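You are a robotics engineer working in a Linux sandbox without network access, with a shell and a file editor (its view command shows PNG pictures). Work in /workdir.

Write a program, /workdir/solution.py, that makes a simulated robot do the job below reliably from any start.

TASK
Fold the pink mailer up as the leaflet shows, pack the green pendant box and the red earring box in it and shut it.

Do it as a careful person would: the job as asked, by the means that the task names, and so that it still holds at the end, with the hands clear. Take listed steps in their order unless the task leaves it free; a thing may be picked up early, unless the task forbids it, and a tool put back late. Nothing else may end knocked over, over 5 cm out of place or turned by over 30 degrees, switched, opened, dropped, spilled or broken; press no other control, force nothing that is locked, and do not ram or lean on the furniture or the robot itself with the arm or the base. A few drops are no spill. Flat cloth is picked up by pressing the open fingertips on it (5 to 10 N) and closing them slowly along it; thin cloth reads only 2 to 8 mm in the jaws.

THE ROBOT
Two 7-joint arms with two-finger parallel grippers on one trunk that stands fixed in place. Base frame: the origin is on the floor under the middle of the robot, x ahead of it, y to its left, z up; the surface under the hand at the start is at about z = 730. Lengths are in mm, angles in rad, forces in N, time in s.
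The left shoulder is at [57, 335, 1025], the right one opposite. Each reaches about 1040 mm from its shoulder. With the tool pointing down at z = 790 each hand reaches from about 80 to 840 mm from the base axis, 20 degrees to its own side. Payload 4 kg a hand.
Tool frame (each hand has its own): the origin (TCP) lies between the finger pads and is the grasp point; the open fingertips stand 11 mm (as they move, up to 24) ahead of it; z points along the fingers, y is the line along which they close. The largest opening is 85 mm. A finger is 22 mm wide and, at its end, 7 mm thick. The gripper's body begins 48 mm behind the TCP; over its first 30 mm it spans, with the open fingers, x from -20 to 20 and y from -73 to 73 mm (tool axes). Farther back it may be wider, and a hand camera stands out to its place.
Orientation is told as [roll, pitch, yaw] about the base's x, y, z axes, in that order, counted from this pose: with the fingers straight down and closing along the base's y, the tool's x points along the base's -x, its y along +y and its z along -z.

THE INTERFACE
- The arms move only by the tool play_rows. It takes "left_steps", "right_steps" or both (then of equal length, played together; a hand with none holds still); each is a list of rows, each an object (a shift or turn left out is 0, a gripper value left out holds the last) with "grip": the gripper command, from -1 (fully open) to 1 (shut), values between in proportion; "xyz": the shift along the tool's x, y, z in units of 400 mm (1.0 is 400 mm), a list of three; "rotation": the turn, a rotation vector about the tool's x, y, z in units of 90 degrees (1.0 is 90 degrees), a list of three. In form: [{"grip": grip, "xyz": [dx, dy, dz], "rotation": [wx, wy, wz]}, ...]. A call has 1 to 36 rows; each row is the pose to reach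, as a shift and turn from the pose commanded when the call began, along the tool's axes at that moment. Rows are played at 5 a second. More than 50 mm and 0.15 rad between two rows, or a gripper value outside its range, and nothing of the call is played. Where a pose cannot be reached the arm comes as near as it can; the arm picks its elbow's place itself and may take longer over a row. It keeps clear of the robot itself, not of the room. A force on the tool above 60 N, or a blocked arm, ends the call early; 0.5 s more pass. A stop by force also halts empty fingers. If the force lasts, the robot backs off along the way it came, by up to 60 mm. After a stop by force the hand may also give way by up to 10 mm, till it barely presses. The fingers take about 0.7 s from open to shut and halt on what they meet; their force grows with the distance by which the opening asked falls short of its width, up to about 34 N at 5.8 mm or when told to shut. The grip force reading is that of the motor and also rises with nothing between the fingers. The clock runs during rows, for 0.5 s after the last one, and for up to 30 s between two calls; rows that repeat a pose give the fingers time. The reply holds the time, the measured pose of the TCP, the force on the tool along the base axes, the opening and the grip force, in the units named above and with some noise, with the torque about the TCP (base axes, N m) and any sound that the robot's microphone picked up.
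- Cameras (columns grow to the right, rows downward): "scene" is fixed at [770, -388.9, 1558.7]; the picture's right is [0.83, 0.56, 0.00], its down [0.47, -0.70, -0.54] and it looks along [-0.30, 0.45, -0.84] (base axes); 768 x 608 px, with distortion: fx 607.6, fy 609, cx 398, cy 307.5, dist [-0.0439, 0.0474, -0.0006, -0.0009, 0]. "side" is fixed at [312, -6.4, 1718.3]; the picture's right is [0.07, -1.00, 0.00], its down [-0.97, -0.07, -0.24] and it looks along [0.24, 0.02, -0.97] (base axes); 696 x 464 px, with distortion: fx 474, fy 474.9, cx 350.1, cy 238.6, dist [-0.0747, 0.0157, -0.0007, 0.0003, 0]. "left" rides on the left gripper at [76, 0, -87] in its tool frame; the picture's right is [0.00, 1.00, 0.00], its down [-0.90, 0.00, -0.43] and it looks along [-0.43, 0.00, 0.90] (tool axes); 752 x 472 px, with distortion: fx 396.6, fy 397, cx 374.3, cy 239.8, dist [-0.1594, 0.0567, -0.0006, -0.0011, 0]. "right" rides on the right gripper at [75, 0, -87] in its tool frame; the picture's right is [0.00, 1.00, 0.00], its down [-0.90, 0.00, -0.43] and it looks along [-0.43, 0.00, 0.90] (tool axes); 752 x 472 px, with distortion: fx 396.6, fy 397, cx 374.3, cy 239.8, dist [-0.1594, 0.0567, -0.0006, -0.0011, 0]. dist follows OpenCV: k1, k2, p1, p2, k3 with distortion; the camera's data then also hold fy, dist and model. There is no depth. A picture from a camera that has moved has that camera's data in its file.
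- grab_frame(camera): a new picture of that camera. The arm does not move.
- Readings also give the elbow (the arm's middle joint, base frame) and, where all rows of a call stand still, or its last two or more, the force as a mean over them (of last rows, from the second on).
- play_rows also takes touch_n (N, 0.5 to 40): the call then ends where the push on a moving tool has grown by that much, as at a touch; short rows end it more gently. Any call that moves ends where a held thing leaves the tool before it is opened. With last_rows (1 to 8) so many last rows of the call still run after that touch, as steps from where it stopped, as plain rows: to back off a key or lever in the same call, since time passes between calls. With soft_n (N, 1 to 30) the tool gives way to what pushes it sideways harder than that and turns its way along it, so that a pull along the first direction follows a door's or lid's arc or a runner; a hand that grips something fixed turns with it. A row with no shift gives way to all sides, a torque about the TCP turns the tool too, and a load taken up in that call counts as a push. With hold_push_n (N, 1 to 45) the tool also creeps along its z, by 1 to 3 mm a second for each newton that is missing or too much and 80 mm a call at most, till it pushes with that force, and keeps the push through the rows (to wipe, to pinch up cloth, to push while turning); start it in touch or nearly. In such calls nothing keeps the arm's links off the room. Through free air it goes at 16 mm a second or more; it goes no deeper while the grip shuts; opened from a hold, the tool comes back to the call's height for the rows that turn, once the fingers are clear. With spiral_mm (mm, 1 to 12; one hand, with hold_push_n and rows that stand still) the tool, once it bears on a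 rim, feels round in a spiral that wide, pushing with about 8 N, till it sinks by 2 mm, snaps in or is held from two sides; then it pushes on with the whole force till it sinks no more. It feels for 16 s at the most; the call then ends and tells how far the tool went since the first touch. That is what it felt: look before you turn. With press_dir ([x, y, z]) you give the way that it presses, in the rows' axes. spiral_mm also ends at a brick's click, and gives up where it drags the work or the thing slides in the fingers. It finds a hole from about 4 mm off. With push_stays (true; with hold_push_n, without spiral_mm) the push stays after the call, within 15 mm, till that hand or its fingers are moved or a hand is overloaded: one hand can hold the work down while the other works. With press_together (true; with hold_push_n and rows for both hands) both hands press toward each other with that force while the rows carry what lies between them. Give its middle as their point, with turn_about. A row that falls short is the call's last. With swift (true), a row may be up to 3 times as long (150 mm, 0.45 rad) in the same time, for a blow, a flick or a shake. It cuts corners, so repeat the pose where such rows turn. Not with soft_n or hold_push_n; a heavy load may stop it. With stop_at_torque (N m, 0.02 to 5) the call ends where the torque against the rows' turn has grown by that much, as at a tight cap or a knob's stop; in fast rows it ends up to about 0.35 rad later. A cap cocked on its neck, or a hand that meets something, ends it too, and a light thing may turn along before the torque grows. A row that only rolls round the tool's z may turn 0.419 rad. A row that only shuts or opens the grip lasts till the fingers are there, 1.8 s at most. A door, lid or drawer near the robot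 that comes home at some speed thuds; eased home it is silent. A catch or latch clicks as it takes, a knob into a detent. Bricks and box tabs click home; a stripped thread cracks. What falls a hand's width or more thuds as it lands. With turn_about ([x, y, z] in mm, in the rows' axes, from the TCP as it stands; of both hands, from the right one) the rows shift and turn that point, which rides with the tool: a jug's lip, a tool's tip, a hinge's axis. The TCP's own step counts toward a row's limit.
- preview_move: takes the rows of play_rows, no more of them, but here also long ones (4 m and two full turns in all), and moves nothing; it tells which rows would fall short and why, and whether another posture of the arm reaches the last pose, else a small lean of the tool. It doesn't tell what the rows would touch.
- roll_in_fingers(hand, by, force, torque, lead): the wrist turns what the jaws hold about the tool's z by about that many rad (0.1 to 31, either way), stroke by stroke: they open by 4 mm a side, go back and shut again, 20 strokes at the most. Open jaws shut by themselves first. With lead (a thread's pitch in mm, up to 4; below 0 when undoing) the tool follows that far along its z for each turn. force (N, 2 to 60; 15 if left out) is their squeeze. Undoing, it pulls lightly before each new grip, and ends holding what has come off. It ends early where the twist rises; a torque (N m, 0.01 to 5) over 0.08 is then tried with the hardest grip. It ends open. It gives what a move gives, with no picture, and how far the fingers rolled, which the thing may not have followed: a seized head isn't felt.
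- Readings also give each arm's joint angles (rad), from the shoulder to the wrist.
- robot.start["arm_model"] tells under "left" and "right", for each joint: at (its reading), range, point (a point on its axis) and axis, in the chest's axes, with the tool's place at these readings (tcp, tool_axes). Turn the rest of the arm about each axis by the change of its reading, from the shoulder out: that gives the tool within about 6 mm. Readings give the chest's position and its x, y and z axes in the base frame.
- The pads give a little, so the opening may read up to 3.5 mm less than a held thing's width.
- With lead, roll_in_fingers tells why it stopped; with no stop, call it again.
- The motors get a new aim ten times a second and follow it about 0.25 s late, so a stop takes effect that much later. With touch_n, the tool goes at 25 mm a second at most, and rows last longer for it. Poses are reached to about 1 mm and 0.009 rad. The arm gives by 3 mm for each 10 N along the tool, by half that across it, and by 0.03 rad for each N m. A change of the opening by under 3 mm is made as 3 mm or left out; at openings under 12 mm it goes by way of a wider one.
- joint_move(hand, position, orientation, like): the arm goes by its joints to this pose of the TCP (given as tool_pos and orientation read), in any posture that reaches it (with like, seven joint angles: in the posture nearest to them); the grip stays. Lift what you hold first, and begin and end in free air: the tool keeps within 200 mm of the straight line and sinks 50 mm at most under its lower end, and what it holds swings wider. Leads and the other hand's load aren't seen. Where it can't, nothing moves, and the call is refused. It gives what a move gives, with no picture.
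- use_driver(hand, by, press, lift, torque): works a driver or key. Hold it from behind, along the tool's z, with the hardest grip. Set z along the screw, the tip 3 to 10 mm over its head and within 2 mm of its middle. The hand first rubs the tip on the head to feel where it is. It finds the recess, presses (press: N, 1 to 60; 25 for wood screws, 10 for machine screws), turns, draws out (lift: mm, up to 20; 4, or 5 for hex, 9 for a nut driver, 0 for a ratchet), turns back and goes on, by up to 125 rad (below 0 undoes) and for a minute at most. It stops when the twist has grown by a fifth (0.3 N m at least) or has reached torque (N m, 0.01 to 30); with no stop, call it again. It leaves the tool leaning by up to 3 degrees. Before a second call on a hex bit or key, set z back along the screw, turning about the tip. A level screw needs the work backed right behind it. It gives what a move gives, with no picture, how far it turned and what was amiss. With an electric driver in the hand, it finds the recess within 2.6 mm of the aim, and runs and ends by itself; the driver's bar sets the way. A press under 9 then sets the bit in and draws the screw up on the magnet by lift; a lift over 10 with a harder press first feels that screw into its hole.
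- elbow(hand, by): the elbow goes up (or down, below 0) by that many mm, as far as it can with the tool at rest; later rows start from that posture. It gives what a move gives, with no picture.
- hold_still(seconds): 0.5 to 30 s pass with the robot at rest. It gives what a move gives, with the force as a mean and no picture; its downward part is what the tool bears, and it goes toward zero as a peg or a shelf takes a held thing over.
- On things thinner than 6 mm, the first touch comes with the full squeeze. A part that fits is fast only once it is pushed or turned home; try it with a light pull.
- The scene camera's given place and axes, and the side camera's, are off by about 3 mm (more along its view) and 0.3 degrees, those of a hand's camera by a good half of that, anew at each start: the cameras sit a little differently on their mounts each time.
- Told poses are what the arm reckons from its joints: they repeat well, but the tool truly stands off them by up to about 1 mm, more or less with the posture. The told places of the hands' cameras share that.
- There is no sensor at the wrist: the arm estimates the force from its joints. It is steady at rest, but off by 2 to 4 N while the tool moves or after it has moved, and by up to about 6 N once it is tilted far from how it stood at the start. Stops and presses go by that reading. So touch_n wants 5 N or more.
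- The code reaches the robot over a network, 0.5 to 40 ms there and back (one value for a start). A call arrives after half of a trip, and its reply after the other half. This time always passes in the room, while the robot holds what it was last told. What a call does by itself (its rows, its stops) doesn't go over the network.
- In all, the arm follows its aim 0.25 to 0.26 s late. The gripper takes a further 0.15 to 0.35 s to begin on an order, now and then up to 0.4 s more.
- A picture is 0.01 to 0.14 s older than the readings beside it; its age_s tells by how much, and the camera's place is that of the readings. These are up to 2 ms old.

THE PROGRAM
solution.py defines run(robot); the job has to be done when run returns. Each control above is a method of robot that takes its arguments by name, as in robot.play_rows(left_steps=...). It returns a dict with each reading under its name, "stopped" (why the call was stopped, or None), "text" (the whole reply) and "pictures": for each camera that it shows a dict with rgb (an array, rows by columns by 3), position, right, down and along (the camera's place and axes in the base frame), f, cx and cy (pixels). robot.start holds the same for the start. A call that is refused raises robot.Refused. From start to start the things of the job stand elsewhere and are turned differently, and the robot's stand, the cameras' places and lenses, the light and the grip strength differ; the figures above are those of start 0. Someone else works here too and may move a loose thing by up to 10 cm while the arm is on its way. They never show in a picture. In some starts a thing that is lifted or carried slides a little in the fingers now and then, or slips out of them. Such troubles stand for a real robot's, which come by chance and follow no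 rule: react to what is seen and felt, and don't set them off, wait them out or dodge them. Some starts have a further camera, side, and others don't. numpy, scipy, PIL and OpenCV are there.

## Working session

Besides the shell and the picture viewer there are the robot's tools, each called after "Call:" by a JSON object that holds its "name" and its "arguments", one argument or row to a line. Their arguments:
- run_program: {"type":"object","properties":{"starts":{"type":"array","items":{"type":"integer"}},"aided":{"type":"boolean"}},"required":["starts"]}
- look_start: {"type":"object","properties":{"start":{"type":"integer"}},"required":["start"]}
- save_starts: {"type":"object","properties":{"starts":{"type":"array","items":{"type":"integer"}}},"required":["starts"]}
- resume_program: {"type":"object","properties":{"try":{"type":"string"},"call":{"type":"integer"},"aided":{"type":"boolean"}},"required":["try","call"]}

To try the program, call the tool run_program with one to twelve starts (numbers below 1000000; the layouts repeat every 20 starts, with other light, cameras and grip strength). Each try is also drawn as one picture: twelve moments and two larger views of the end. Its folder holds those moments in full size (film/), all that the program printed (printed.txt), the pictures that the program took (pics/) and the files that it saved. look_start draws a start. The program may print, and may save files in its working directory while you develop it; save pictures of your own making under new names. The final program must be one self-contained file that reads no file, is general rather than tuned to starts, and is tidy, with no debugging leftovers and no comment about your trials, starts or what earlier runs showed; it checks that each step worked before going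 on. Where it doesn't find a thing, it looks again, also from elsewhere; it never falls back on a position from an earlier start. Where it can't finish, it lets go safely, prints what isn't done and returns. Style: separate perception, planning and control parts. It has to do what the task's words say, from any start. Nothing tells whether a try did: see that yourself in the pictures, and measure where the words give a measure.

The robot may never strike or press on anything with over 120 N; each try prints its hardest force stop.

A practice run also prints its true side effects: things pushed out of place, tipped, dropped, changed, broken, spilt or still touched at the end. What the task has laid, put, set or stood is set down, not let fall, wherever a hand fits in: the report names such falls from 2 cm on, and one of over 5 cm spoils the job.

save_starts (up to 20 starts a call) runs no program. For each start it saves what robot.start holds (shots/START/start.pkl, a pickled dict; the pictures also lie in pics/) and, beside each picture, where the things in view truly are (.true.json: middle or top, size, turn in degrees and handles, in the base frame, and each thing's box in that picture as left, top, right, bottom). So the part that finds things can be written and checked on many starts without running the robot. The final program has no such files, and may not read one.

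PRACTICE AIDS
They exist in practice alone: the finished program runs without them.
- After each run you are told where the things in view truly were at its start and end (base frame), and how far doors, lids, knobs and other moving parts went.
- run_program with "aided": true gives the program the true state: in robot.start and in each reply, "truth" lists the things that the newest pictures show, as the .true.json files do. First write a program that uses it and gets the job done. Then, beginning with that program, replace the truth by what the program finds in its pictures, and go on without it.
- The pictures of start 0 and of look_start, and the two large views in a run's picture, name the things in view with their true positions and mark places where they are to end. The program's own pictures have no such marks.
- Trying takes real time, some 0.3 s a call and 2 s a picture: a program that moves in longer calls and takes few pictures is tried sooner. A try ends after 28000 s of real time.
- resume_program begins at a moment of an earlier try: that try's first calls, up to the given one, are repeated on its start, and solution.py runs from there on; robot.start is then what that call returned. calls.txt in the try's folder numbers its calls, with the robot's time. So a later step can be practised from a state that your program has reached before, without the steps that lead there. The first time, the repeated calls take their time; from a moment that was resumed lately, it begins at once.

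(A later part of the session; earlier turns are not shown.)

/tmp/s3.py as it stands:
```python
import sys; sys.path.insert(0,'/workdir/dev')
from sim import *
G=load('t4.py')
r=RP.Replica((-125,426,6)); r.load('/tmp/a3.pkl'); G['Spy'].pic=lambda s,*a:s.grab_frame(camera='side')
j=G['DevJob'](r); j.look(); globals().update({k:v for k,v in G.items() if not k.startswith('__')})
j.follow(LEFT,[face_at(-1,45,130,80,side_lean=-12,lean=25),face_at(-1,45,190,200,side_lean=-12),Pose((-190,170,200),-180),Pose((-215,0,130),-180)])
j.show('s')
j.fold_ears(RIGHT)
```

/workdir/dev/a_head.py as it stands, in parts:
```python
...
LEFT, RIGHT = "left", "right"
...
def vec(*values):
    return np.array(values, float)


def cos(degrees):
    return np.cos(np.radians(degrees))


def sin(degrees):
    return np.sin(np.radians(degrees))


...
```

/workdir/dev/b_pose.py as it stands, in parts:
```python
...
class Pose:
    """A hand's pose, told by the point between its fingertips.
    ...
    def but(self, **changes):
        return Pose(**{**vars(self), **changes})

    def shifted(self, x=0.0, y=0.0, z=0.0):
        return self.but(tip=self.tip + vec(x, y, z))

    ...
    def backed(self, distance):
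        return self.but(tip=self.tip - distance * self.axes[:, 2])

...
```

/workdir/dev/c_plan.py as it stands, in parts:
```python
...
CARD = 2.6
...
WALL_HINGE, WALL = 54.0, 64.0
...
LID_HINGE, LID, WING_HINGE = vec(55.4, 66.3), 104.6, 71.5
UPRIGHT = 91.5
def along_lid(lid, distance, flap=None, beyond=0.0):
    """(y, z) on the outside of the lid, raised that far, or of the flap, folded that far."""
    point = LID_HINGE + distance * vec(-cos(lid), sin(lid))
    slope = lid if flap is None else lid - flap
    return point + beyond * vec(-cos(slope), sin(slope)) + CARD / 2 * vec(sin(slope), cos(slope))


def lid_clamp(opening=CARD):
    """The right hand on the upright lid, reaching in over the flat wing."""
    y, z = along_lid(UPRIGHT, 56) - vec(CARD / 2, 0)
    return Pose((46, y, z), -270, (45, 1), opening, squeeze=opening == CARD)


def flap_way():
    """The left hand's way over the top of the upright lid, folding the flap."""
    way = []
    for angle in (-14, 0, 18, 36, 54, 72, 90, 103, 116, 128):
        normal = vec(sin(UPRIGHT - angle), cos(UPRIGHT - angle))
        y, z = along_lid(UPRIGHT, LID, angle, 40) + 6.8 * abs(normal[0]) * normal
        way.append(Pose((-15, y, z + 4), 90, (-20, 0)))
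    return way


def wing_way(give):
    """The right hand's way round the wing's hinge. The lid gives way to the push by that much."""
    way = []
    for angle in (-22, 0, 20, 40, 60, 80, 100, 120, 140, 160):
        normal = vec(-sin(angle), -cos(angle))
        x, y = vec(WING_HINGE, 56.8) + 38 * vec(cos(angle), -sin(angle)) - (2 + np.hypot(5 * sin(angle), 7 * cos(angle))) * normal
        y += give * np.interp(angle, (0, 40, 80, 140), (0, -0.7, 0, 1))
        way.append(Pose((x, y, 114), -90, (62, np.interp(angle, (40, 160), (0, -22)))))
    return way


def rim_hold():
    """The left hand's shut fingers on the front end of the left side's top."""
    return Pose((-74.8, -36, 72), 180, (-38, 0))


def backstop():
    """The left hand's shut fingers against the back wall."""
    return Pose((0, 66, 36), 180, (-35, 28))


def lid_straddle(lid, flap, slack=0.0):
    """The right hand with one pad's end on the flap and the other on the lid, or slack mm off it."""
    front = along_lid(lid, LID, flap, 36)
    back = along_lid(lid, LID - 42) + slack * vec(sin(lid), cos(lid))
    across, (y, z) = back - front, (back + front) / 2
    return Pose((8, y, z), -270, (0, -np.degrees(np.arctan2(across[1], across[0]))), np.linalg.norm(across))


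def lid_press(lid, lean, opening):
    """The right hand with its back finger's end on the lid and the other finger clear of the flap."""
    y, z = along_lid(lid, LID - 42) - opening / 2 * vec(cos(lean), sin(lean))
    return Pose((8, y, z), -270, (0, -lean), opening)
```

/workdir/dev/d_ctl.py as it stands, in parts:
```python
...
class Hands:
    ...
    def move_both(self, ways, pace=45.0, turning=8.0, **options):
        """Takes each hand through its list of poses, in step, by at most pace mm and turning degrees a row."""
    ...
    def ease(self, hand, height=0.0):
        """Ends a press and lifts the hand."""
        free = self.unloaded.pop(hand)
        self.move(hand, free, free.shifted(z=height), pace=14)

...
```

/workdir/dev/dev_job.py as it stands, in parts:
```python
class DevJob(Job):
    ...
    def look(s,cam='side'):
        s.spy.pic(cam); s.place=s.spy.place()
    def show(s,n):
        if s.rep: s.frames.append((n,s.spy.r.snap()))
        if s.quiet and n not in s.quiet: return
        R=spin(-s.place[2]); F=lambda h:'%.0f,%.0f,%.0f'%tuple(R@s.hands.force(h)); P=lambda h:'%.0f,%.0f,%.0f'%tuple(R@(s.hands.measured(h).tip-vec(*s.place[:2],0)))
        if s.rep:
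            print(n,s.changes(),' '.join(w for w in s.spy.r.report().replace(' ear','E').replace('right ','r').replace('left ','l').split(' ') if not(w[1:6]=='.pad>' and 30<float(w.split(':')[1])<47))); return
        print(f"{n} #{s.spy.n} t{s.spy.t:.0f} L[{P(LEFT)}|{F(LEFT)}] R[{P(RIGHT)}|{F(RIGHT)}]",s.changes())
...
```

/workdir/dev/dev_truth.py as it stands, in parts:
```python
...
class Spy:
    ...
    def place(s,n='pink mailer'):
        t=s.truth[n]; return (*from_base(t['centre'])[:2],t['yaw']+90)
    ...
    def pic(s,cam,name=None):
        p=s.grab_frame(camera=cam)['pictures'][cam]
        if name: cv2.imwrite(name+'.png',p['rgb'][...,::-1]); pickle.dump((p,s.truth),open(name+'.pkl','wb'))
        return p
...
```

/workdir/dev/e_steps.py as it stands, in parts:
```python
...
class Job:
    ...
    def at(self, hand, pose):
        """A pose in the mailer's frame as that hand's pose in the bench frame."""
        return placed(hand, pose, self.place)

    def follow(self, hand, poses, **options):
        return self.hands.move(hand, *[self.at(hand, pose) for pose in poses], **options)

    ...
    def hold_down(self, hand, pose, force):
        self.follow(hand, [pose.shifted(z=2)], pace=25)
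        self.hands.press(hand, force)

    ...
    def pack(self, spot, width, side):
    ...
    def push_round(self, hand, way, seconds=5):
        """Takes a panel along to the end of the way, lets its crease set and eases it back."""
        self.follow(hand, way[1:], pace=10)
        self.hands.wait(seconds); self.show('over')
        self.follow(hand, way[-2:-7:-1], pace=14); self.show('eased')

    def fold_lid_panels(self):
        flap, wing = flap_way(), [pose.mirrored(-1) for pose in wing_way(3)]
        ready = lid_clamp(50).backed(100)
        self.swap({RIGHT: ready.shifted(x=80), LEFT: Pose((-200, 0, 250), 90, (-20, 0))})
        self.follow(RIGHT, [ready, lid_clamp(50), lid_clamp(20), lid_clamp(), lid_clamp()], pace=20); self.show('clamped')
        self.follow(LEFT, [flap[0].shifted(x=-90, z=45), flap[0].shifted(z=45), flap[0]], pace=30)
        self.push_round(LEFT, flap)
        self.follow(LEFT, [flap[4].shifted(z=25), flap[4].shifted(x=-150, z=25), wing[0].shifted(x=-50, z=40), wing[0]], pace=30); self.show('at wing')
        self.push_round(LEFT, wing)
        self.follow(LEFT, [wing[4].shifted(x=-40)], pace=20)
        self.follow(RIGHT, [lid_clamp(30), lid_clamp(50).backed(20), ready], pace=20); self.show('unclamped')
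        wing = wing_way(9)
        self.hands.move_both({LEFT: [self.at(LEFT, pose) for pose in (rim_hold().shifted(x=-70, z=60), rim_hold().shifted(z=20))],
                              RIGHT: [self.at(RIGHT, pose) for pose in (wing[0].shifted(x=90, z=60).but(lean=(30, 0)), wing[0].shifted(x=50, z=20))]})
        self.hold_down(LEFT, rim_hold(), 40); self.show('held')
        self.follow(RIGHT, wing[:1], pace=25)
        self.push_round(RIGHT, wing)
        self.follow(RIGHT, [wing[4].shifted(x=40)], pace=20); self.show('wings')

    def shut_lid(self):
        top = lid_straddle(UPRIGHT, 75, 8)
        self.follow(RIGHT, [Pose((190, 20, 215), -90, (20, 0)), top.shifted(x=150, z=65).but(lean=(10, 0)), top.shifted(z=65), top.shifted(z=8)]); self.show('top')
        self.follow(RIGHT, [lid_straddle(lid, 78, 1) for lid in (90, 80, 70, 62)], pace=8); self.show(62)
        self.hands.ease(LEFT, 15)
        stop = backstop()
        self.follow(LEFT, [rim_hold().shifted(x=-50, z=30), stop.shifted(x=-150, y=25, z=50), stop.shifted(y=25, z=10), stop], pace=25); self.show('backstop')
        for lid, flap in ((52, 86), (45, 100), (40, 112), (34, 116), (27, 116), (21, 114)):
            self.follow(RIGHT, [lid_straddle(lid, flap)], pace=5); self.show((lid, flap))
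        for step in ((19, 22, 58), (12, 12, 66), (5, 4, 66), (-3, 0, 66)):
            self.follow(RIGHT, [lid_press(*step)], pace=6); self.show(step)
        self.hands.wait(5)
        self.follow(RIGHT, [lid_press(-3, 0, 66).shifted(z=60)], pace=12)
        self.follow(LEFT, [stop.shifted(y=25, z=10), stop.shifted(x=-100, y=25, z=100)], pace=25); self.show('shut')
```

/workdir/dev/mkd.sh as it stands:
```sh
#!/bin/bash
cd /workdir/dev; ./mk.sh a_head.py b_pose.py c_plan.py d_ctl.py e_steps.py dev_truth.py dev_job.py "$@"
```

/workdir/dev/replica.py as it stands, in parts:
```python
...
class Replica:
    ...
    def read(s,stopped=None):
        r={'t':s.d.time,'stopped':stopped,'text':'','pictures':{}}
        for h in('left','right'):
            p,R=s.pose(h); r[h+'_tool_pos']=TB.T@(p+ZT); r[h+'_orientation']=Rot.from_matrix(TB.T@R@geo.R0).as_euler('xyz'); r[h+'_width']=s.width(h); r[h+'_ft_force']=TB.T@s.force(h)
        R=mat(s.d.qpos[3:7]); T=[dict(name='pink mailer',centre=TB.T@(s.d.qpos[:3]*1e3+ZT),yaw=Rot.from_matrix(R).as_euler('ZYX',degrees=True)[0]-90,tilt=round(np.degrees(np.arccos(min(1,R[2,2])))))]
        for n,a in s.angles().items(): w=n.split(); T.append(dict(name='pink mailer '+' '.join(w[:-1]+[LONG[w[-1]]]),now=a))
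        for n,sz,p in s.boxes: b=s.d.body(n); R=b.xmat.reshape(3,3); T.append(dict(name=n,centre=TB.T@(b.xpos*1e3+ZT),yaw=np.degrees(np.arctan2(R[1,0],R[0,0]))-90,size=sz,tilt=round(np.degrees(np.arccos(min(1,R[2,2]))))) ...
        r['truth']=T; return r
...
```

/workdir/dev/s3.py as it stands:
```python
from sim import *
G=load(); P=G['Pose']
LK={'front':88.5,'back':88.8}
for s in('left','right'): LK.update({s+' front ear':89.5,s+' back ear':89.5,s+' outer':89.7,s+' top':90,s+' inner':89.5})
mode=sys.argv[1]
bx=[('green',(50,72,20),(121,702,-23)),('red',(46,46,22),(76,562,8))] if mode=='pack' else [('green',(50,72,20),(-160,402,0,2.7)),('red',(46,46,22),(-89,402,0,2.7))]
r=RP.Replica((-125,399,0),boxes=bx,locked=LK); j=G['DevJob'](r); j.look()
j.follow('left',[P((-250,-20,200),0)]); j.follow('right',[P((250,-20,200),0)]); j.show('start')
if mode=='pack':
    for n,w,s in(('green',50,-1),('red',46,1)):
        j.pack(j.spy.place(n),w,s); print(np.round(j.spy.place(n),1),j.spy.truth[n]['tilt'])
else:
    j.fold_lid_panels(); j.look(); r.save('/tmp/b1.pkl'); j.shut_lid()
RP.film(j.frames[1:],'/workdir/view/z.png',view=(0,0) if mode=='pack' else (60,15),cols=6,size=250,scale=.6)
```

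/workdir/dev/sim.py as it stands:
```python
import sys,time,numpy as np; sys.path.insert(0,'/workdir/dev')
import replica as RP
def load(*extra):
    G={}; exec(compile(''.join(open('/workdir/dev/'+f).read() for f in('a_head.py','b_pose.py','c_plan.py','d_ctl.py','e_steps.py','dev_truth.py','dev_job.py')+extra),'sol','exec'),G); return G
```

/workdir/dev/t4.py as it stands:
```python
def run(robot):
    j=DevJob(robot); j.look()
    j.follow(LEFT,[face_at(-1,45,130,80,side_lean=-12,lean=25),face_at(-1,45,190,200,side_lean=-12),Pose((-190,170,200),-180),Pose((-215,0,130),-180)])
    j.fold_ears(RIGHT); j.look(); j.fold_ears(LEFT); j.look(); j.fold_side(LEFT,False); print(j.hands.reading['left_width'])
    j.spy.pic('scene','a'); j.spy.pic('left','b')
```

View /workdir/view/z.png

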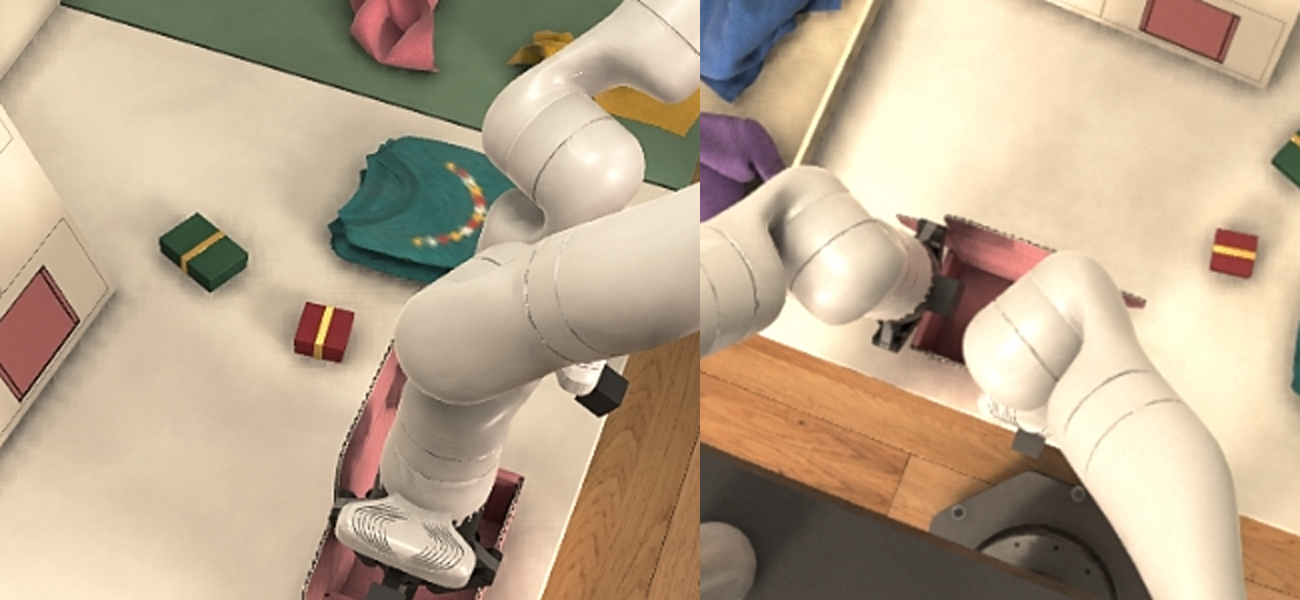

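```bash
cd /workdir/dev; cat > t9.py <<'E'
def run(robot):
    j=DevJob(robot); h=j.hands; j.spy.pic('scene'); j.look(); j.show('start')
    h.move_both({LEFT:[j.at(LEFT,Pose((-120,-30,130),270,(-10,0))),j.at(LEFT,Pose((-215,-25,150),270,(-20,0)))],RIGHT:[j.at(RIGHT,Pose((120,-25,130),0,(10,0))),j.at(RIGHT,Pose((225,-25,130),0))]})
    for n,w,s in(('green pendant box',50,-1),('red earring box',46,1)):
        j.spy.pic('scene'); j.look(); x,y,a=j.spy.place(n); a=(a+90)%180-90 if w==50 else (a+45)%90-45; print(n,x,y,a)
        j.pack((x,y,a),w,s); j.look(); print(np.round(j.spy.place(n),1),j.spy.truth[n]['tilt'],j.spy.truth[n]['centre'])
    j.spy.pic('scene'); j.show('end')
E
./mkd.sh t9.py; cat mk.sh
```

```text
ok
#!/bin/bash
cd /workdir/dev; cat "$@" > ../solution.py; python3 -m py_compile ../solution.py && echo ok
```

Call:
{"name": "resume_program", "arguments": {
  "try": "044_start18",
  "call": 245,
  "aided": true
}}

```text
start 18: the program ran to its end; ended at 504 s after 26 calls; force stops 0; side effects: none; picture: runs/045_start18/film.png
truly, at the start (base frame, mm): pink mailer middle [426.0, 125.0, 731.0], turned -84.0 degrees; green pendant box middle [702.0, -121.0, 740.0], turned -113.0 degrees; pink mailer inside top [430.0, 125.0, 733.0], turned -84.0 degrees; red earring box middle [562.0, -76.0, 741.0], turned -82.0 degrees; pink mailer left back ear middle [500.0, 237.0, 731.0], turned to 0.0 degrees (shut 90.0, open 0.0); pink mailer back wall middle [512.0, 134.0, 731.0], turned to -0.0 degrees (shut 90.0, open 0.0); pink mailer left lid wing middle [586.0, 238.0, 731.0], turned to 0.0 degrees (shut 90.0, open 0.0); pink mailer left outer wall middle [414.0, 240.0, 731.0], turned to -0.0 degrees (shut 90.0, open 0.0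); pink mailer left wall top middle [410.0, 276.0, 731.0], turned to 0.0 degrees (shut 90.0, open 0.0); pink mailer lid middle [596.0, 143.0, 731.0], turned to -0.0 degrees (shut 90.0, open 0.0); pink mailer left inner wall middle [406.0, 311.0, 731.0], turned to 0.0 degrees (shut 90.0, open 0.0); folded teal t-shirt middle [515.0, -252.0, 760.0], turned -89.0 degrees; pink mailer left front ear middle [330.0, 219.0, 731.0], turned to -0.0 degrees (shut 90.0, open 0.0); pink mailer right back ear middle [521.0, 31.0, 731.0], turned to 0.0 degrees (shut 90.0, open 0.0); pink mailer tuck flap middle [677.0, 151.0, 731.0], turned to -0.0 degrees (shut 90.0, open 0.0); pink mailer front wall middle [340.0, 116.0, 731.0], turned to 0.0 degrees (shut 90.0, open 0.0)
truly, at the end (base frame, mm): pink mailer middle [400.0, 125.0, 731.0], turned -90.0 degrees; green pendant box middle [400.0, 160.0, 743.0], turned -89.0 degrees; pink mailer inside top [404.0, 125.0, 733.0], turned -90.0 degrees; red earring box middle [404.0, 90.0, 744.0], turned -91.0 degrees; pink mailer right lid wing middle [457.0, 30.0, 849.0], turned to -1.2 degrees (shut 90.0, open 0.0); pink mailer left lid wing middle [456.0, 222.0, 849.0], turned to 0.1 degrees (shut 90.0, open 0.0); pink mailer right wall top middle [400.0, 45.0, 796.0], turned to 93.0 degrees (shut 90.0, open 0.0); pink mailer right outer wall middle [400.0, 42.0, 764.0], turned to 89.6 degrees (shut 90.0, open 0.0); pink mailer right front ear middle [370.0, 45.0, 763.0], turned to 89.5 degrees (shut 90.0, open 0.0); pink mailer right inner wall middle [400.0, 49.0, 764.0], turned to 86.3 degrees (shut 90.0, open 0.0); pink mailer left wall top middle [399.0, 206.0, 797.0], turned to 90.2 degrees (shut 90.0, open 0.0); pink mailer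 right back ear middle [431.0, 45.0, 763.0], turned to 89.5 degrees (shut 90.0, open 0.0); pink mailer left outer wall middle [399.0, 209.0, 764.0], turned to 89.6 degrees (shut 90.0, open 0.0); pink mailer left front ear middle [369.0, 205.0, 763.0], turned to 89.5 degrees (shut 90.0, open 0.0); pink mailer left inner wall middle [399.0, 202.0, 765.0], turned to 89.2 degrees (shut 90.0, open 0.0); folded teal t-shirt middle [515.0, -252.0, 760.0], turned -89.0 degrees
truly, parts that move: pink mailer left back ear turns from 90 (shut) to 0 (open) degrees: 0 at the start, 0 to 90.4 on the way, 89.5 at the end; pink mailer back wall turns from 90 (shut) to 0 (open) degrees: -0 at the start, -0 to 89.1 on the way, 89.1 at the end; pink mailer left lid wing turns from 90 (shut) to 0 (open) degrees: 0 at the start, 0 to 0.1 on the way, 0.1 at the end; pink mailer left outer wall turns from 90 (shut) to 0 (open) degrees: -0 at the start, -0 to 90.4 on the way, 89.6 at the end; pink mailer left wall top turns from 90 (shut) to 0 (open) degrees: 0 at the start, 0 to 91.3 on the way, 90.2 at the end; pink mailer lid turns from 90 (shut) to 0 (open) degrees: -0 at the start, -1.2 to -0 on the way, -1.2 at the end; pink mailer left inner wall turns from 90 (shut) to 0 (open) degrees: 0 at the start, 0 to 103.6 on the way, 89.2 at the end; pink mailer left front ear turns from 90 (shut) to 0 (open) degrees: -0 at the start, -0 to 90 on the way, 89.5 at the end
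start #2 t468 L[-79,0,100|2,2,-0] R[74,-3,99|0,1,1] LFE=90 LI=89 LO=90 LT=90 RBE=90 RFE=90 RI=86 RO=90 RT=93 |-125 399 0 w0,0
green pendant box 121.0 702.0 -23.0
gripped #7 t475 L[-215,-25,150|2,3,-0] R[246,304,8|-1,-1,2] back=89 front=89 |-125 399 0 w0,49
over #9 t481 L[-215,-25,150|2,3,-1] R[-16,-3,87|0,0,-0]  |-125 399 0 w0,49
  #11 play_rows: stopped in row 1 (right hand): the force on the tool changed by as much as was asked; the commanded  
down #11 t484 L[-215,-25,150|2,3,-1] R[-33,4,16|-1,-1,1]  |-125 400 0 w0,49
out #12 t486 L[-215,-25,150|2,3,-1] R[-13,-5,99|-2,-1,1]  |-125 400 0 w0,55
[-158.  400.    1.] 0 [400.0, 158.0, 743.0]
red earring box 76.0 562.0 8.0
gripped #18 t492 L[-215,-26,150|1,2,-1] R[202,160,7|-1,0,-0]  |-125 400 0 w0,45
over #20 t497 L[-215,-26,150|1,4,-0] R[16,-4,87|0,-0,0]  |-125 400 0 w0,45
  #22 play_rows: stopped in row 1 (right hand): the force on the tool changed by as much as was asked; the commanded  
down #22 t500 L[-215,-26,150|1,4,-0] R[35,1,15|-1,0,-0]  |-125 400 0 w0,45
out #23 t502 L[-215,-26,150|1,4,-0] R[15,-6,97|0,1,-1]  |-125 400 0 w0,51
[-90. 404.  -1.] 0 [404.0, 90.0, 744.0]
end #26 t504 L[-215,-26,150|1,4,0] R[225,-13,110|-1,-0,-1]  |-125 400 0 w0,51
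```

```bash
cd /workdir/dev; time python3 s3.py lid
```

```text
start back=89 front=89 LBE=89 LFE=89 LI=90 LO=90 LT=90 RBE=89 RFE=89 RI=90 RO=90 RT=90 |-125 399 0 w0,0 floor>rinner:7.1 floor>linner:7.1 floor>green:0.3 floor>red:0.3
clamped  |-124 400 0 w0,2 floor>rinner:7.0 floor>linner:7.0 floor>green:0.4 floor>red:0.6 R.pad>lid:54.7
over flap=109 lid=4 |-124 396 0 tilt3 w0,2 floor>rinner:6.8 floor>linner:6.9 floor>green:0.7 floor>red:0.7 R.pad>lid:59.8 R.knuck>lid:38.5 R.knuck>rwing:30.6 L.fing>flap:5.0 L.pad>flap:27.1 R.knuck>flap:37.6
eased flap=64 lid=0 |-123 399 0 tilt1 w0,3 floor>rinner:6.6 floor>linner:6.7 floor>red:0.4 R.knuck>lid:7.6 R.pad>lid:52.8 L.pad>flap:15.2 R.knuck>flap:25.9 R.knuck>rwing:8.7 floor>green:0.7
at wing  |-124 400 0 tilt1 w0,3 floor>rinner:6.6 floor>linner:6.6 floor>green:0.6 floor>red:0.3 R.knuck>lid:7.4 R.pad>lid:57.2 R.knuck>rwing:8.7 R.pad>rwing:22.8
over LW=153 |-122 402 -0 tilt1 w0,2 floor>rinner:6.7 floor>linner:6.6 floor>green:0.6 floor>red:0.5 R.knuck>lid:7.6 R.pad>lid:59.0 R.knuck>rwing:9.4 L.fing>lwing:5.2 L.pad>lwing:6.1
eased LW=91 |-123 400 0 tilt1 w0,3 floor>rinner:6.4 floor>linner:6.4 floor>green:0.4 floor>red:0.4 R.knuck>lid:7.7 R.pad>lid:52.9 R.knuck>rwing:8.7 L.fing>lwing:4.2 L.pad>lwing:4.5
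unclamped  |-123 399 0 w0,50 floor>rinner:6.4 floor>linner:6.4 floor>green:0.5 floor>red:0.3 R.knuck>lid:7.4 R.pad>lid:52.9 R.knuck>rwing:9.2
held  |-124 400 1 w0,0 floor>rinner:6.4 floor>linner:7.1 floor>green:0.3 floor>red:0.3
over RW=1 |-107 341 -35 tilt4 w0,0 floor>rinner:6.4 floor>linner:24.3 floor>green:0.6 floor>red:0.6 L.pad>ltop:49.9 R.fing>rwing:16.8 R.foll>rwing:1.9 R.coup>rwing:11.3
eased  |-107 341 -35 tilt4 w0,0 floor>rinner:6.2 floor>linner:4.0 floor>green:0.3 floor>red:0.3
wings  |-107 341 -35 tilt4 w0,0 floor>rinner:6.2 floor>linner:4.0 floor>green:0.3 floor>red:0.3
top lid=3 |-107 341 -35 tilt4 w0,68 floor>rinner:6.2 floor>linner:4.0 floor>green:0.3 floor>red:0.3 R.pad>flap:1.8
62 flap=67 lid=36 |-107 341 -35 tilt2 w0,63 floor>rinner:6.1 floor>green:0.3 floor>red:0.3 R.pad>flap:3.8 floor>linner:0.3
backstop lid=33 |-107 341 -35 w0,63 floor>rinner:6.1 floor>green:0.3 floor>red:0.3 R.pad>flap:3.3 floor>linner:7.2 L.pad>back:0.7  !!{'hands': 29.32}
(52, 86) flap=73 lid=43 |-107 341 -35 w0,59 floor>rinner:6.0 floor>linner:7.0 floor>green:0.3 floor>red:0.3 L.pad>back:1.5 R.pad>flap:5.8  !!{'hands': 33.68}
(45, 100) flap=89 lid=50 |-106 342 -35 w0,53 floor>rinner:6.1 floor>linner:7.0 floor>green:0.6 L.pad>back:3.7 R.pad>flap:7.8 floor>red:0.7
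(40, 112) flap=103 lid=54 |-106 342 -35 w0,46 floor>rinner:6.0 floor>linner:7.0 floor>green:0.3 floor>red:0.3 L.pad>back:5.5 R.pad>flap:7.6 rtop>rwing:0.4
(34, 116) flap=108 lid=57 RW=-0 |-106 342 -35 w0,44 floor>rinner:6.8 floor>linner:7.0 floor>green:0.3 floor>red:0.3 L.pad>back:4.1 R.pad>flap:6.7 rtop>rwing:4.1 R.pad>lid:1.0
(27, 116) lid=63 RW=-4 |-106 342 -35 w0,44 floor>rinner:7.2 floor>linner:6.9 floor>green:0.3 floor>red:0.3 L.pad>back:3.8 R.pad>flap:5.9 rtop>rwing:12.4 R.pad>lid:3.9
(21, 114) lid=68 RW=-8 |-106 342 -35 w0,46 floor>rinner:7.8 floor>linner:6.9 floor>green:0.3 floor>red:0.3 L.pad>back:3.9 R.pad>lid:6.5 R.pad>flap:5.6 rtop>rwing:21.0
(19, 22, 58) flap=100 |-107 341 -35 w0,58 floor>rinner:7.6 floor>linner:6.9 floor>green:0.6 floor>red:0.5 L.pad>back:5.1 R.pad>lid:7.2 R.pad>flap:4.7 rtop>rwing:20.2 flap>front:4.9
(12, 12, 66) flap=99 lid=74 RW=-10 |-107 340 -35 w0,66 floor>rinner:19.4 floor>linner:6.9 floor>green:0.4 floor>red:0.9 flap>front:5.0 R.pad>lid:10.6 rtop>rwing:74.6 L.pad>back:1.1
(5, 4, 66) flap=97 lid=77 |-107 340 -35 w0,66 floor>rinner:41.8 floor>linner:6.9 floor>green:0.3 floor>red:0.3 R.pad>lid:17.8 rtop>rwing:164.8 flap>front:5.0 L.pad>back:0.4
(-3, 0, 66) flap=95 lid=81 |-107 340 -35 w0,66 floor>rinner:59.4 floor>linner:6.9 floor>green:0.3 floor>red:0.3 flap>front:5.0 L.pad>back:0.6 R.pad>lid:23.5 rtop>rwing:233.9
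shut flap=64 lid=48 RW=-2 |-111 335 -36 w0,66 floor>rinner:56.5 floor>linner:6.8 floor>green:0.5 floor>red:0.7 flap>front:4.7 L.pad>back:0.9 R.pad>lid:23.5 rtop>rwing:233.2 rfrontE>rinner:1.9 rbackE>rinner:2.5 R.pad>flap:1.0
real	0m31.971s
user	0m31.219s
sys	0m0.232s
```

View /workdir/view/z.png

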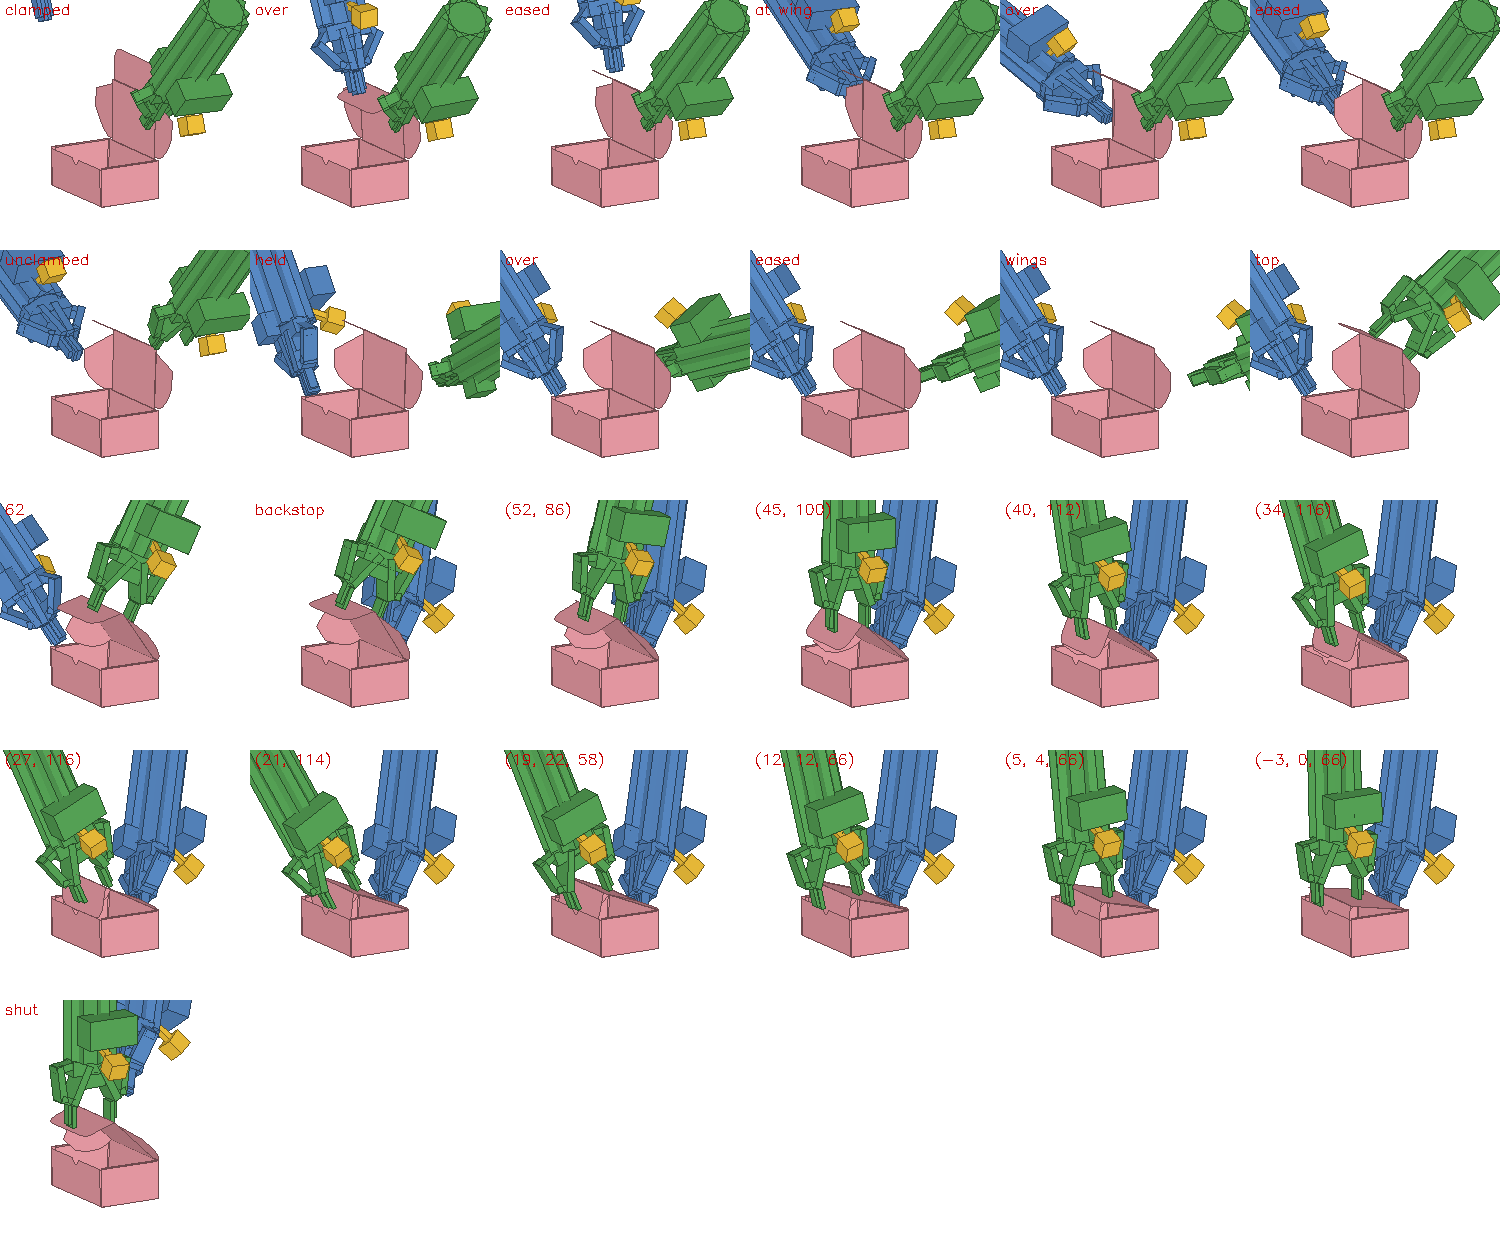

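```bash
cd /workdir/dev; python3 - <<'E'
import re
s=open('c_plan.py').read()
s=s.replace('''    y, z = along_lid(UPRIGHT, 56) - vec(CARD / 2, 0)
    return Pose((46, y, z), -270, (45, 1), opening, squeeze=opening == CARD)''','''    y, z = along_lid(UPRIGHT, 51) - vec(CARD / 2, 0)
    return Pose((55, y, z), -270, (48, 1), opening, squeeze=opening == CARD)''')
s=s.replace("way.append(Pose((-15, y, z + 4), 90, (-20, 0)))","way.append(Pose((0, y, z + 4), 90, (-20, 0)))")
s=s.replace('''def rim_hold():
    """The left hand's shut fingers on the front end of the left side's top."""
    return Pose((-74.8, -36, 72), 180, (-38, 0))
''','''def rim_pinch(opening=CARD):
    """The left hand on the finished front wall."""
    return Pose((-18, -WALL_HINGE, 36), 270, (-16, 0), opening, squeeze=opening == CARD)
''')
open('c_plan.py','w').write(s)
s=open('e_steps.py').read()
a=s.index("        wing = wing_way(9)"); b=s.index("        stop = backstop()")
s=s[:a]+'''        wing = wing_way(9)
        behind = wing[0].shifted(x=60, y=15, z=20)
        self.hands.move_both({LEFT: [self.at(LEFT, pose) for pose in (Pose((-170, -60, 130), 90, (-25, 0)), Pose((-170, -60, 130), 270, (-16, 0), 30), rim_pinch(30).backed(60))],
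                              RIGHT: [self.at(RIGHT, pose) for pose in (ready.shifted(x=60), behind.shifted(x=40, z=40), behind)]})
        self.follow(LEFT, [rim_pinch(30), rim_pinch(), rim_pinch()], pace=20); self.show('held')
        self.follow(RIGHT, wing[:1], pace=25)
        self.push_round(RIGHT, wing)
        self.follow(RIGHT, [wing[4].shifted(x=40)], pace=20); self.show('wings')
        self.follow(LEFT, [rim_pinch(30), rim_pinch(30).backed(55), Pose((-190, -50, 110), 270, (-16, 0), 30)], pace=25); self.show('free')

    def shut_lid(self):
        top = lid_straddle(UPRIGHT, 75, 8)
        self.follow(RIGHT, [Pose((190, 20, 215), -90, (20, 0)), top.shifted(x=150, z=65).but(lean=(10, 0)), top.shifted(z=65), top.shifted(z=8)]); self.show('top')
        self.follow(RIGHT, [lid_straddle(lid, 78, 1) for lid in (90, 80, 70, 62)], pace=8); self.show(62)
'''+s[b:]
s=s.replace("[rim_hold().shifted(x=-50, z=30), stop.shifted(x=-150","[stop.shifted(x=-150")
open('e_steps.py','w').write(s)
s=open('dev_job.py').read()
s=s.replace("if not(w[1:6]=='.pad>' and 30<float(w.split(':')[1])<47))); return","if not(w[1:6]=='.pad>' and 30<float(w.split(':')[1])<47) and not w.startswith(('floor>green','floor>red')) and not(w[:6]=='floor>' and 'inner' in w and float(w.split(':')[1])<9))); return")
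open('dev_job.py','w').write(s)
E
time python3 s3.py lid
```

```text
start back=89 front=89 LBE=89 LFE=89 LI=90 LO=90 LT=90 RBE=89 RFE=89 RI=90 RO=90 RT=90 |-125 399 0 w0,0 
clamped  |-124 399 0 w0,3 
over flap=122 lid=2 |-124 397 0 tilt2 w0,3 R.pad>rwing:47.1 L.fing>flap:5.1 L.pad>flap:8.3
eased flap=71 lid=0 |-124 399 1 w0,3 L.pad>flap:5.7
at wing  |-124 399 0 w0,3 R.pad>lid:50.0 R.pad>rwing:29.3
over LW=151 |-123 403 -0 w0,2 R.pad>lid:56.7 R.pad>rwing:49.4 L.fing>lwing:10.4 L.pad>lwing:10.1
eased LW=90 |-124 400 0 w0,3 R.pad>rwing:49.8 L.pad>lwing:4.7 L.fing>lwing:1.1
unclamped  |-124 400 0 w0,50 R.pad>rwing:29.8
held front=90 |-125 398 1 tilt1 w0,0 L.coup>flap:0.7 L.pad>front:101.0 green>linner:1.9
over lid=7 RW=62 |-155 397 1 tilt6 w1,0 L.pad>front:110.0 front>green:4.5 R.fing>rwing:8.5 green>red:1.1 L.body>flap:8.8 R.pad>rwing:25.6 green>linner:1.4 front>red:1.4 L.knuck>front:33.4 L.vis>flap:1.6  !!{'r j7': 0.01}
eased lid=0 RW=53 |-157 401 0 w0,0 L.pad>front:113.7 L.body>flap:0.9 R.pad>rwing:13.2 green>red:0.7 back>green:8.4
wings  |-154 400 0 w0,0 L.pad>front:100.3 red>rinner:1.5
free front=89 |-154 404 -1 w30,0 L.pad>front:0.9 L.drv>flap:1.0 L.coup>flap:1.1
top  |-154 404 -1 w30,68  !!{'r j6': 0.0, 'r ik': 95.74, 'r stretch': 731.32}
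62 flap=94 lid=15 RW=51 |-154 393 -1 w30,63 R.pad>flap:7.8 rtop>rwing:30.9 R.pad>lid:9.1  !!{'r ik': 83.35, 'r j6': 0.0, 'r stretch': 731.54}
backstop  |-154 393 -1 w0,63 floor>rinner:9.8 R.pad>lid:5.3 R.pad>flap:4.2 rtop>rwing:21.1  !!{'hands': 29.32}
(52, 86) flap=115 |-154 381 -1 w0,60 floor>rinner:11.1 R.pad>lid:5.2 R.pad>flap:6.1 rtop>rwing:30.6  !!{'hands': 33.68}
(45, 100) flap=124 lid=13 RW=53 |-154 372 -1 w0,53 floor>rinner:12.8 R.pad>lid:7.2 R.pad>flap:5.0 rtop>rwing:14.1
(40, 112) flap=131 lid=14 |-154 366 -1 w0,46 R.pad>lid:5.4 R.pad>flap:9.2 R.knuck>lid:8.1 rtop>rwing:6.0
(34, 116) flap=141 RW=51 |-155 358 -1 tilt1 w0,44 R.knuck>lid:16.6 R.pad>flap:11.8 rtop>rwing:49.2
(27, 116) flap=148 lid=16 RW=48 |-155 347 -1 w0,44 R.knuck>lid:19.6 R.pad>flap:6.3 rtop>rwing:101.1 R.palm>flap:6.5 rbackE>rinner:2.6 rfrontE>rinner:1.6  !!{'r j7': 0.06}
(21, 114) lid=18 RT=92 RW=46 |-155 346 -1 w0,45 rfrontE>rinner:11.0 R.knuck>lid:34.2 R.palm>flap:12.9 R.pad>flap:4.9 rtop>rwing:196.1 rbackE>rinner:13.8  !!{'r j7': 0.04}
(19, 22, 58) flap=124 lid=17 |-155 345 -1 w0,58 rfrontE>rinner:6.6 R.knuck>lid:33.7 R.palm>flap:21.2 R.pad>flap:6.0 rtop>rwing:165.0 rbackE>rinner:8.3 R.knuck>flap:5.3
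(12, 12, 66) flap=107 RW=49 |-155 345 -1 w0,66 R.knuck>lid:28.8 R.knuck>flap:4.8 R.palm>flap:30.0 rtop>rwing:109.1 rbackE>rinner:0.7
(5, 4, 66) flap=102 lid=16 RT=90 RW=53 |-155 345 -1 w0,66 R.knuck>lid:28.0 R.knuck>flap:4.2 R.palm>flap:44.7 rtop>rwing:74.4 rfrontE>router:0.2
  #39 play_rows: force 
(-3, 0, 66)  |-155 345 -1 tilt1 w0,67 R.knuck>lid:19.3 R.knuck>flap:3.9 R.palm>flap:59.6 rtop>rwing:44.0 R.pad>lid:12.5
shut lid=12 |-155 345 -1 tilt4 w0,67 R.pad>lid:13.7 R.knuck>flap:5.8 R.palm>flap:62.9 rtop>rwing:28.6 R.knuck>lid:12.4
real	0m30.020s
user	0m29.114s
sys	0m0.268s
```

```bash
cd /workdir/dev; python3 - <<'E'
s=open('c_plan.py').read()
a=s.index("def rim_pinch("); b=s.index("def backstop")
s=s[:a]+'''def load_hold_way():
    """The left hand's way under the flap onto the larger box in the mailer."""
    return [Pose(tip, 270, (-4, -14)) for tip in ((-150, -75, 90), (-32, -60, 80), (-32, -30, 74), (-32, -22, 45), (-32, -12, 26))]


'''+s[b:]
a=s.index("def lid_straddle("); b=s.index("def lid_press")
s=s[:a]+'''def lid_straddle(lid, flap, opening=48.0):
    """The right hand with its front pad's end on the flap. Once the lid is low the other one bears on it."""
    lean = max(0.0, np.degrees(np.arcsin((36 * sin(flap) + CARD / 2) / opening)) - lid)
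    y, z = along_lid(lid, LID, flap, 36) + opening / 2 * vec(cos(lean), sin(lean))
    return Pose((8, y, z), -270, (6, -lean), opening)


'''+s[b:]
s=s.replace("return Pose((8, y, z), -270, (0, -lean), opening)","return Pose((8, y, z), -270, (6, -lean), opening)")
s=s.replace("way.append(Pose((x, y, 114), -90","way.append(Pose((x, y, 110), -90")
s=s.replace("for angle in (-14, 0, 18, 36, 54, 72, 90, 103, 116, 128):","for angle in (-14, 0, 18, 36, 54, 72, 90, 104, 118, 132):")
open('c_plan.py','w').write(s)
s=open('e_steps.py').read()
a=s.index("        wing = wing_way(9)"); b=s.index("        stop = backstop()")
s=s[:a]+'''        wing, hold = wing_way(7), load_hold_way()
        behind = wing[0].shifted(x=60, y=15, z=20)
        self.hands.move_both({LEFT: [self.at(LEFT, pose) for pose in (Pose((-190, -60, 130), 90, (-25, 0)), hold[0].shifted(x=-30, z=30), hold[0])],
                              RIGHT: [self.at(RIGHT, pose) for pose in (ready.shifted(x=60), behind.shifted(x=40, z=40), behind)]})
        self.follow(LEFT, hold[1:-1], pace=25)
        self.hold_down(LEFT, hold[-1], 38); self.show('held')
        self.follow(RIGHT, wing[:1], pace=25)
        self.push_round(RIGHT, wing)
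        self.follow(RIGHT, [wing[4].shifted(x=40)], pace=20); self.show('wings')
        self.hands.ease(LEFT)
        self.follow(LEFT, hold[-2::-1], pace=25); self.show('free')

    def shut_lid(self):
        top = lid_straddle(UPRIGHT, 70)
        self.follow(RIGHT, [Pose((190, 20, 215), -90, (20, 0)), top.shifted(x=150, z=45).but(lean=(10, 0)), top.shifted(z=30), top.shifted(z=8)]); self.show('top')
        self.follow(RIGHT, [lid_straddle(lid, 80) for lid in (90, 80, 70, 62)], pace=8); self.show(62)
'''+s[b:]
s=s.replace("((52, 86), (45, 100), (40, 112), (34, 116), (27, 116), (21, 114))","((52, 90), (46, 106), (40, 120), (33, 124), (26, 122), (20, 116))")
open('e_steps.py','w').write(s)
E
time python3 s3.py lid
```

```text
start back=89 front=89 LBE=89 LFE=89 LI=90 LO=90 LT=90 RBE=89 RFE=89 RI=90 RO=90 RT=90 |-125 399 0 w0,0 
clamped  |-124 399 0 w0,3 
over flap=126 lid=2 |-124 397 0 tilt2 w0,3 R.pad>rwing:47.7 L.fing>flap:5.1 L.pad>flap:8.9
eased flap=74 lid=0 |-124 399 1 w0,3 R.pad>lid:50.3 L.pad>flap:5.5
at wing  |-124 399 0 w0,3 R.pad>lid:51.7 R.pad>rwing:29.4
over LW=151 |-123 403 -0 w0,2 R.pad>lid:51.5 R.pad>rwing:49.7 L.fing>lwing:6.1 L.pad>lwing:8.7
eased LW=90 |-124 400 0 w0,3 R.pad>rwing:48.4 L.pad>lwing:3.6 L.fing>lwing:1.4
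unclamped  |-124 400 0 w0,50 R.pad>rwing:29.8
held  |-124 400 0 w0,0 L.coup>front:6.8  !!{'l j4': 0.0, 'l ik': 16.35}
over lid=-7 RW=151 |-124 400 1 w0,0 L.coup>front:7.8 R.fing>rwing:4.1 L.body>flap:1.4 R.pad>rwing:6.9  !!{'r j7': 0.0}
eased lid=0 RW=90 |-124 400 1 w0,0 L.coup>front:3.5 R.pad>rwing:4.5
wings  |-124 400 1 w0,0 L.coup>front:3.5
free  |-124 400 1 w0,0 L.coup>front:2.7  !!{'l j4': 0.0, 'l ik': 16.35}
top  |-124 400 1 w0,48 
62 flap=79 lid=29 |-124 400 1 w0,48 R.pad>flap:2.5
backstop  |-124 400 1 w0,48 R.pad>flap:2.4 L.pad>back:0.7  !!{'l j4': 0.04}
(52, 90) flap=85 lid=40 |-124 400 1 w0,48 L.pad>back:1.3 R.pad>flap:5.3
(46, 106) flap=99 lid=46 |-124 400 1 w0,48 L.pad>back:2.9 R.pad>flap:6.1 R.pad>lid:1.2
(40, 120) flap=113 lid=51 |-124 400 1 w0,49 L.pad>back:2.2 R.pad>lid:7.4 R.pad>flap:6.3
(33, 124) flap=118 lid=57 |-124 401 1 w0,49 L.pad>back:2.5 R.pad>lid:7.0 R.pad>flap:6.1
(26, 122) lid=65 |-124 401 1 w0,49 L.pad>back:2.6 R.pad>lid:5.2 R.pad>flap:5.8
(20, 116) flap=113 lid=70 |-124 401 1 w0,49 L.pad>back:2.6 R.pad>lid:5.9 R.pad>flap:5.6
(19, 22, 58) flap=101 lid=69 |-124 397 1 w0,58 L.pad>back:2.1 R.pad>lid:6.1 R.pad>flap:5.3 R.pad>front:7.3 flap>front:4.1
(12, 12, 66) flap=98 lid=76 |-125 395 0 w0,66 flap>front:5.0 R.pad>lid:6.4
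(5, 4, 66) flap=93 lid=84 |-125 394 0 w0,66 flap>front:4.5 R.pad>lid:5.0
(-3, 0, 66) flap=85 lid=94 |-125 394 0 w0,66 flap>front:5.1 R.pad>lid:3.9
shut  |-125 394 0 w0,66 flap>front:3.4 R.pad>lid:2.9
real	0m25.516s
user	0m25.185s
sys	0m0.184s
```

```bash
cd /workdir/dev; python3 - <<'E'
s=open('c_plan.py').read()
s=s.replace("return [Pose(tip, 270, (-4, -14)) for tip in ((-150, -75, 90), (-32, -60, 80), (-32, -30, 74), (-32, -22, 45), (-32, -12, 26))]",
"return [Pose(tip, 270, (-4, lean)) for tip, lean in (((-150, -55, 90), 0), ((-32, -50, 82), -10), ((-32, -24, 74), -12),\n                                                       ((-32, -14, 45), -12), ((-32, -5, 26), -12))]")
open('c_plan.py','w').write(s)
E
cat > t10.py <<'E'
def run(robot):
    j=DevJob(robot); h=j.hands; j.spy.pic('scene'); j.look(); j.show('start')
    j.fold_lid_panels(); j.spy.pic('scene'); j.look(); j.show('panels')
    j.shut_lid(); j.spy.pic('scene'); j.look(); j.show('end')
E
./mkd.sh t10.py; tail -2 ../runs/045_start18/calls.txt
```

```text
ok
270 503.8 s grab_frame
271 503.8 s grab_frame
```

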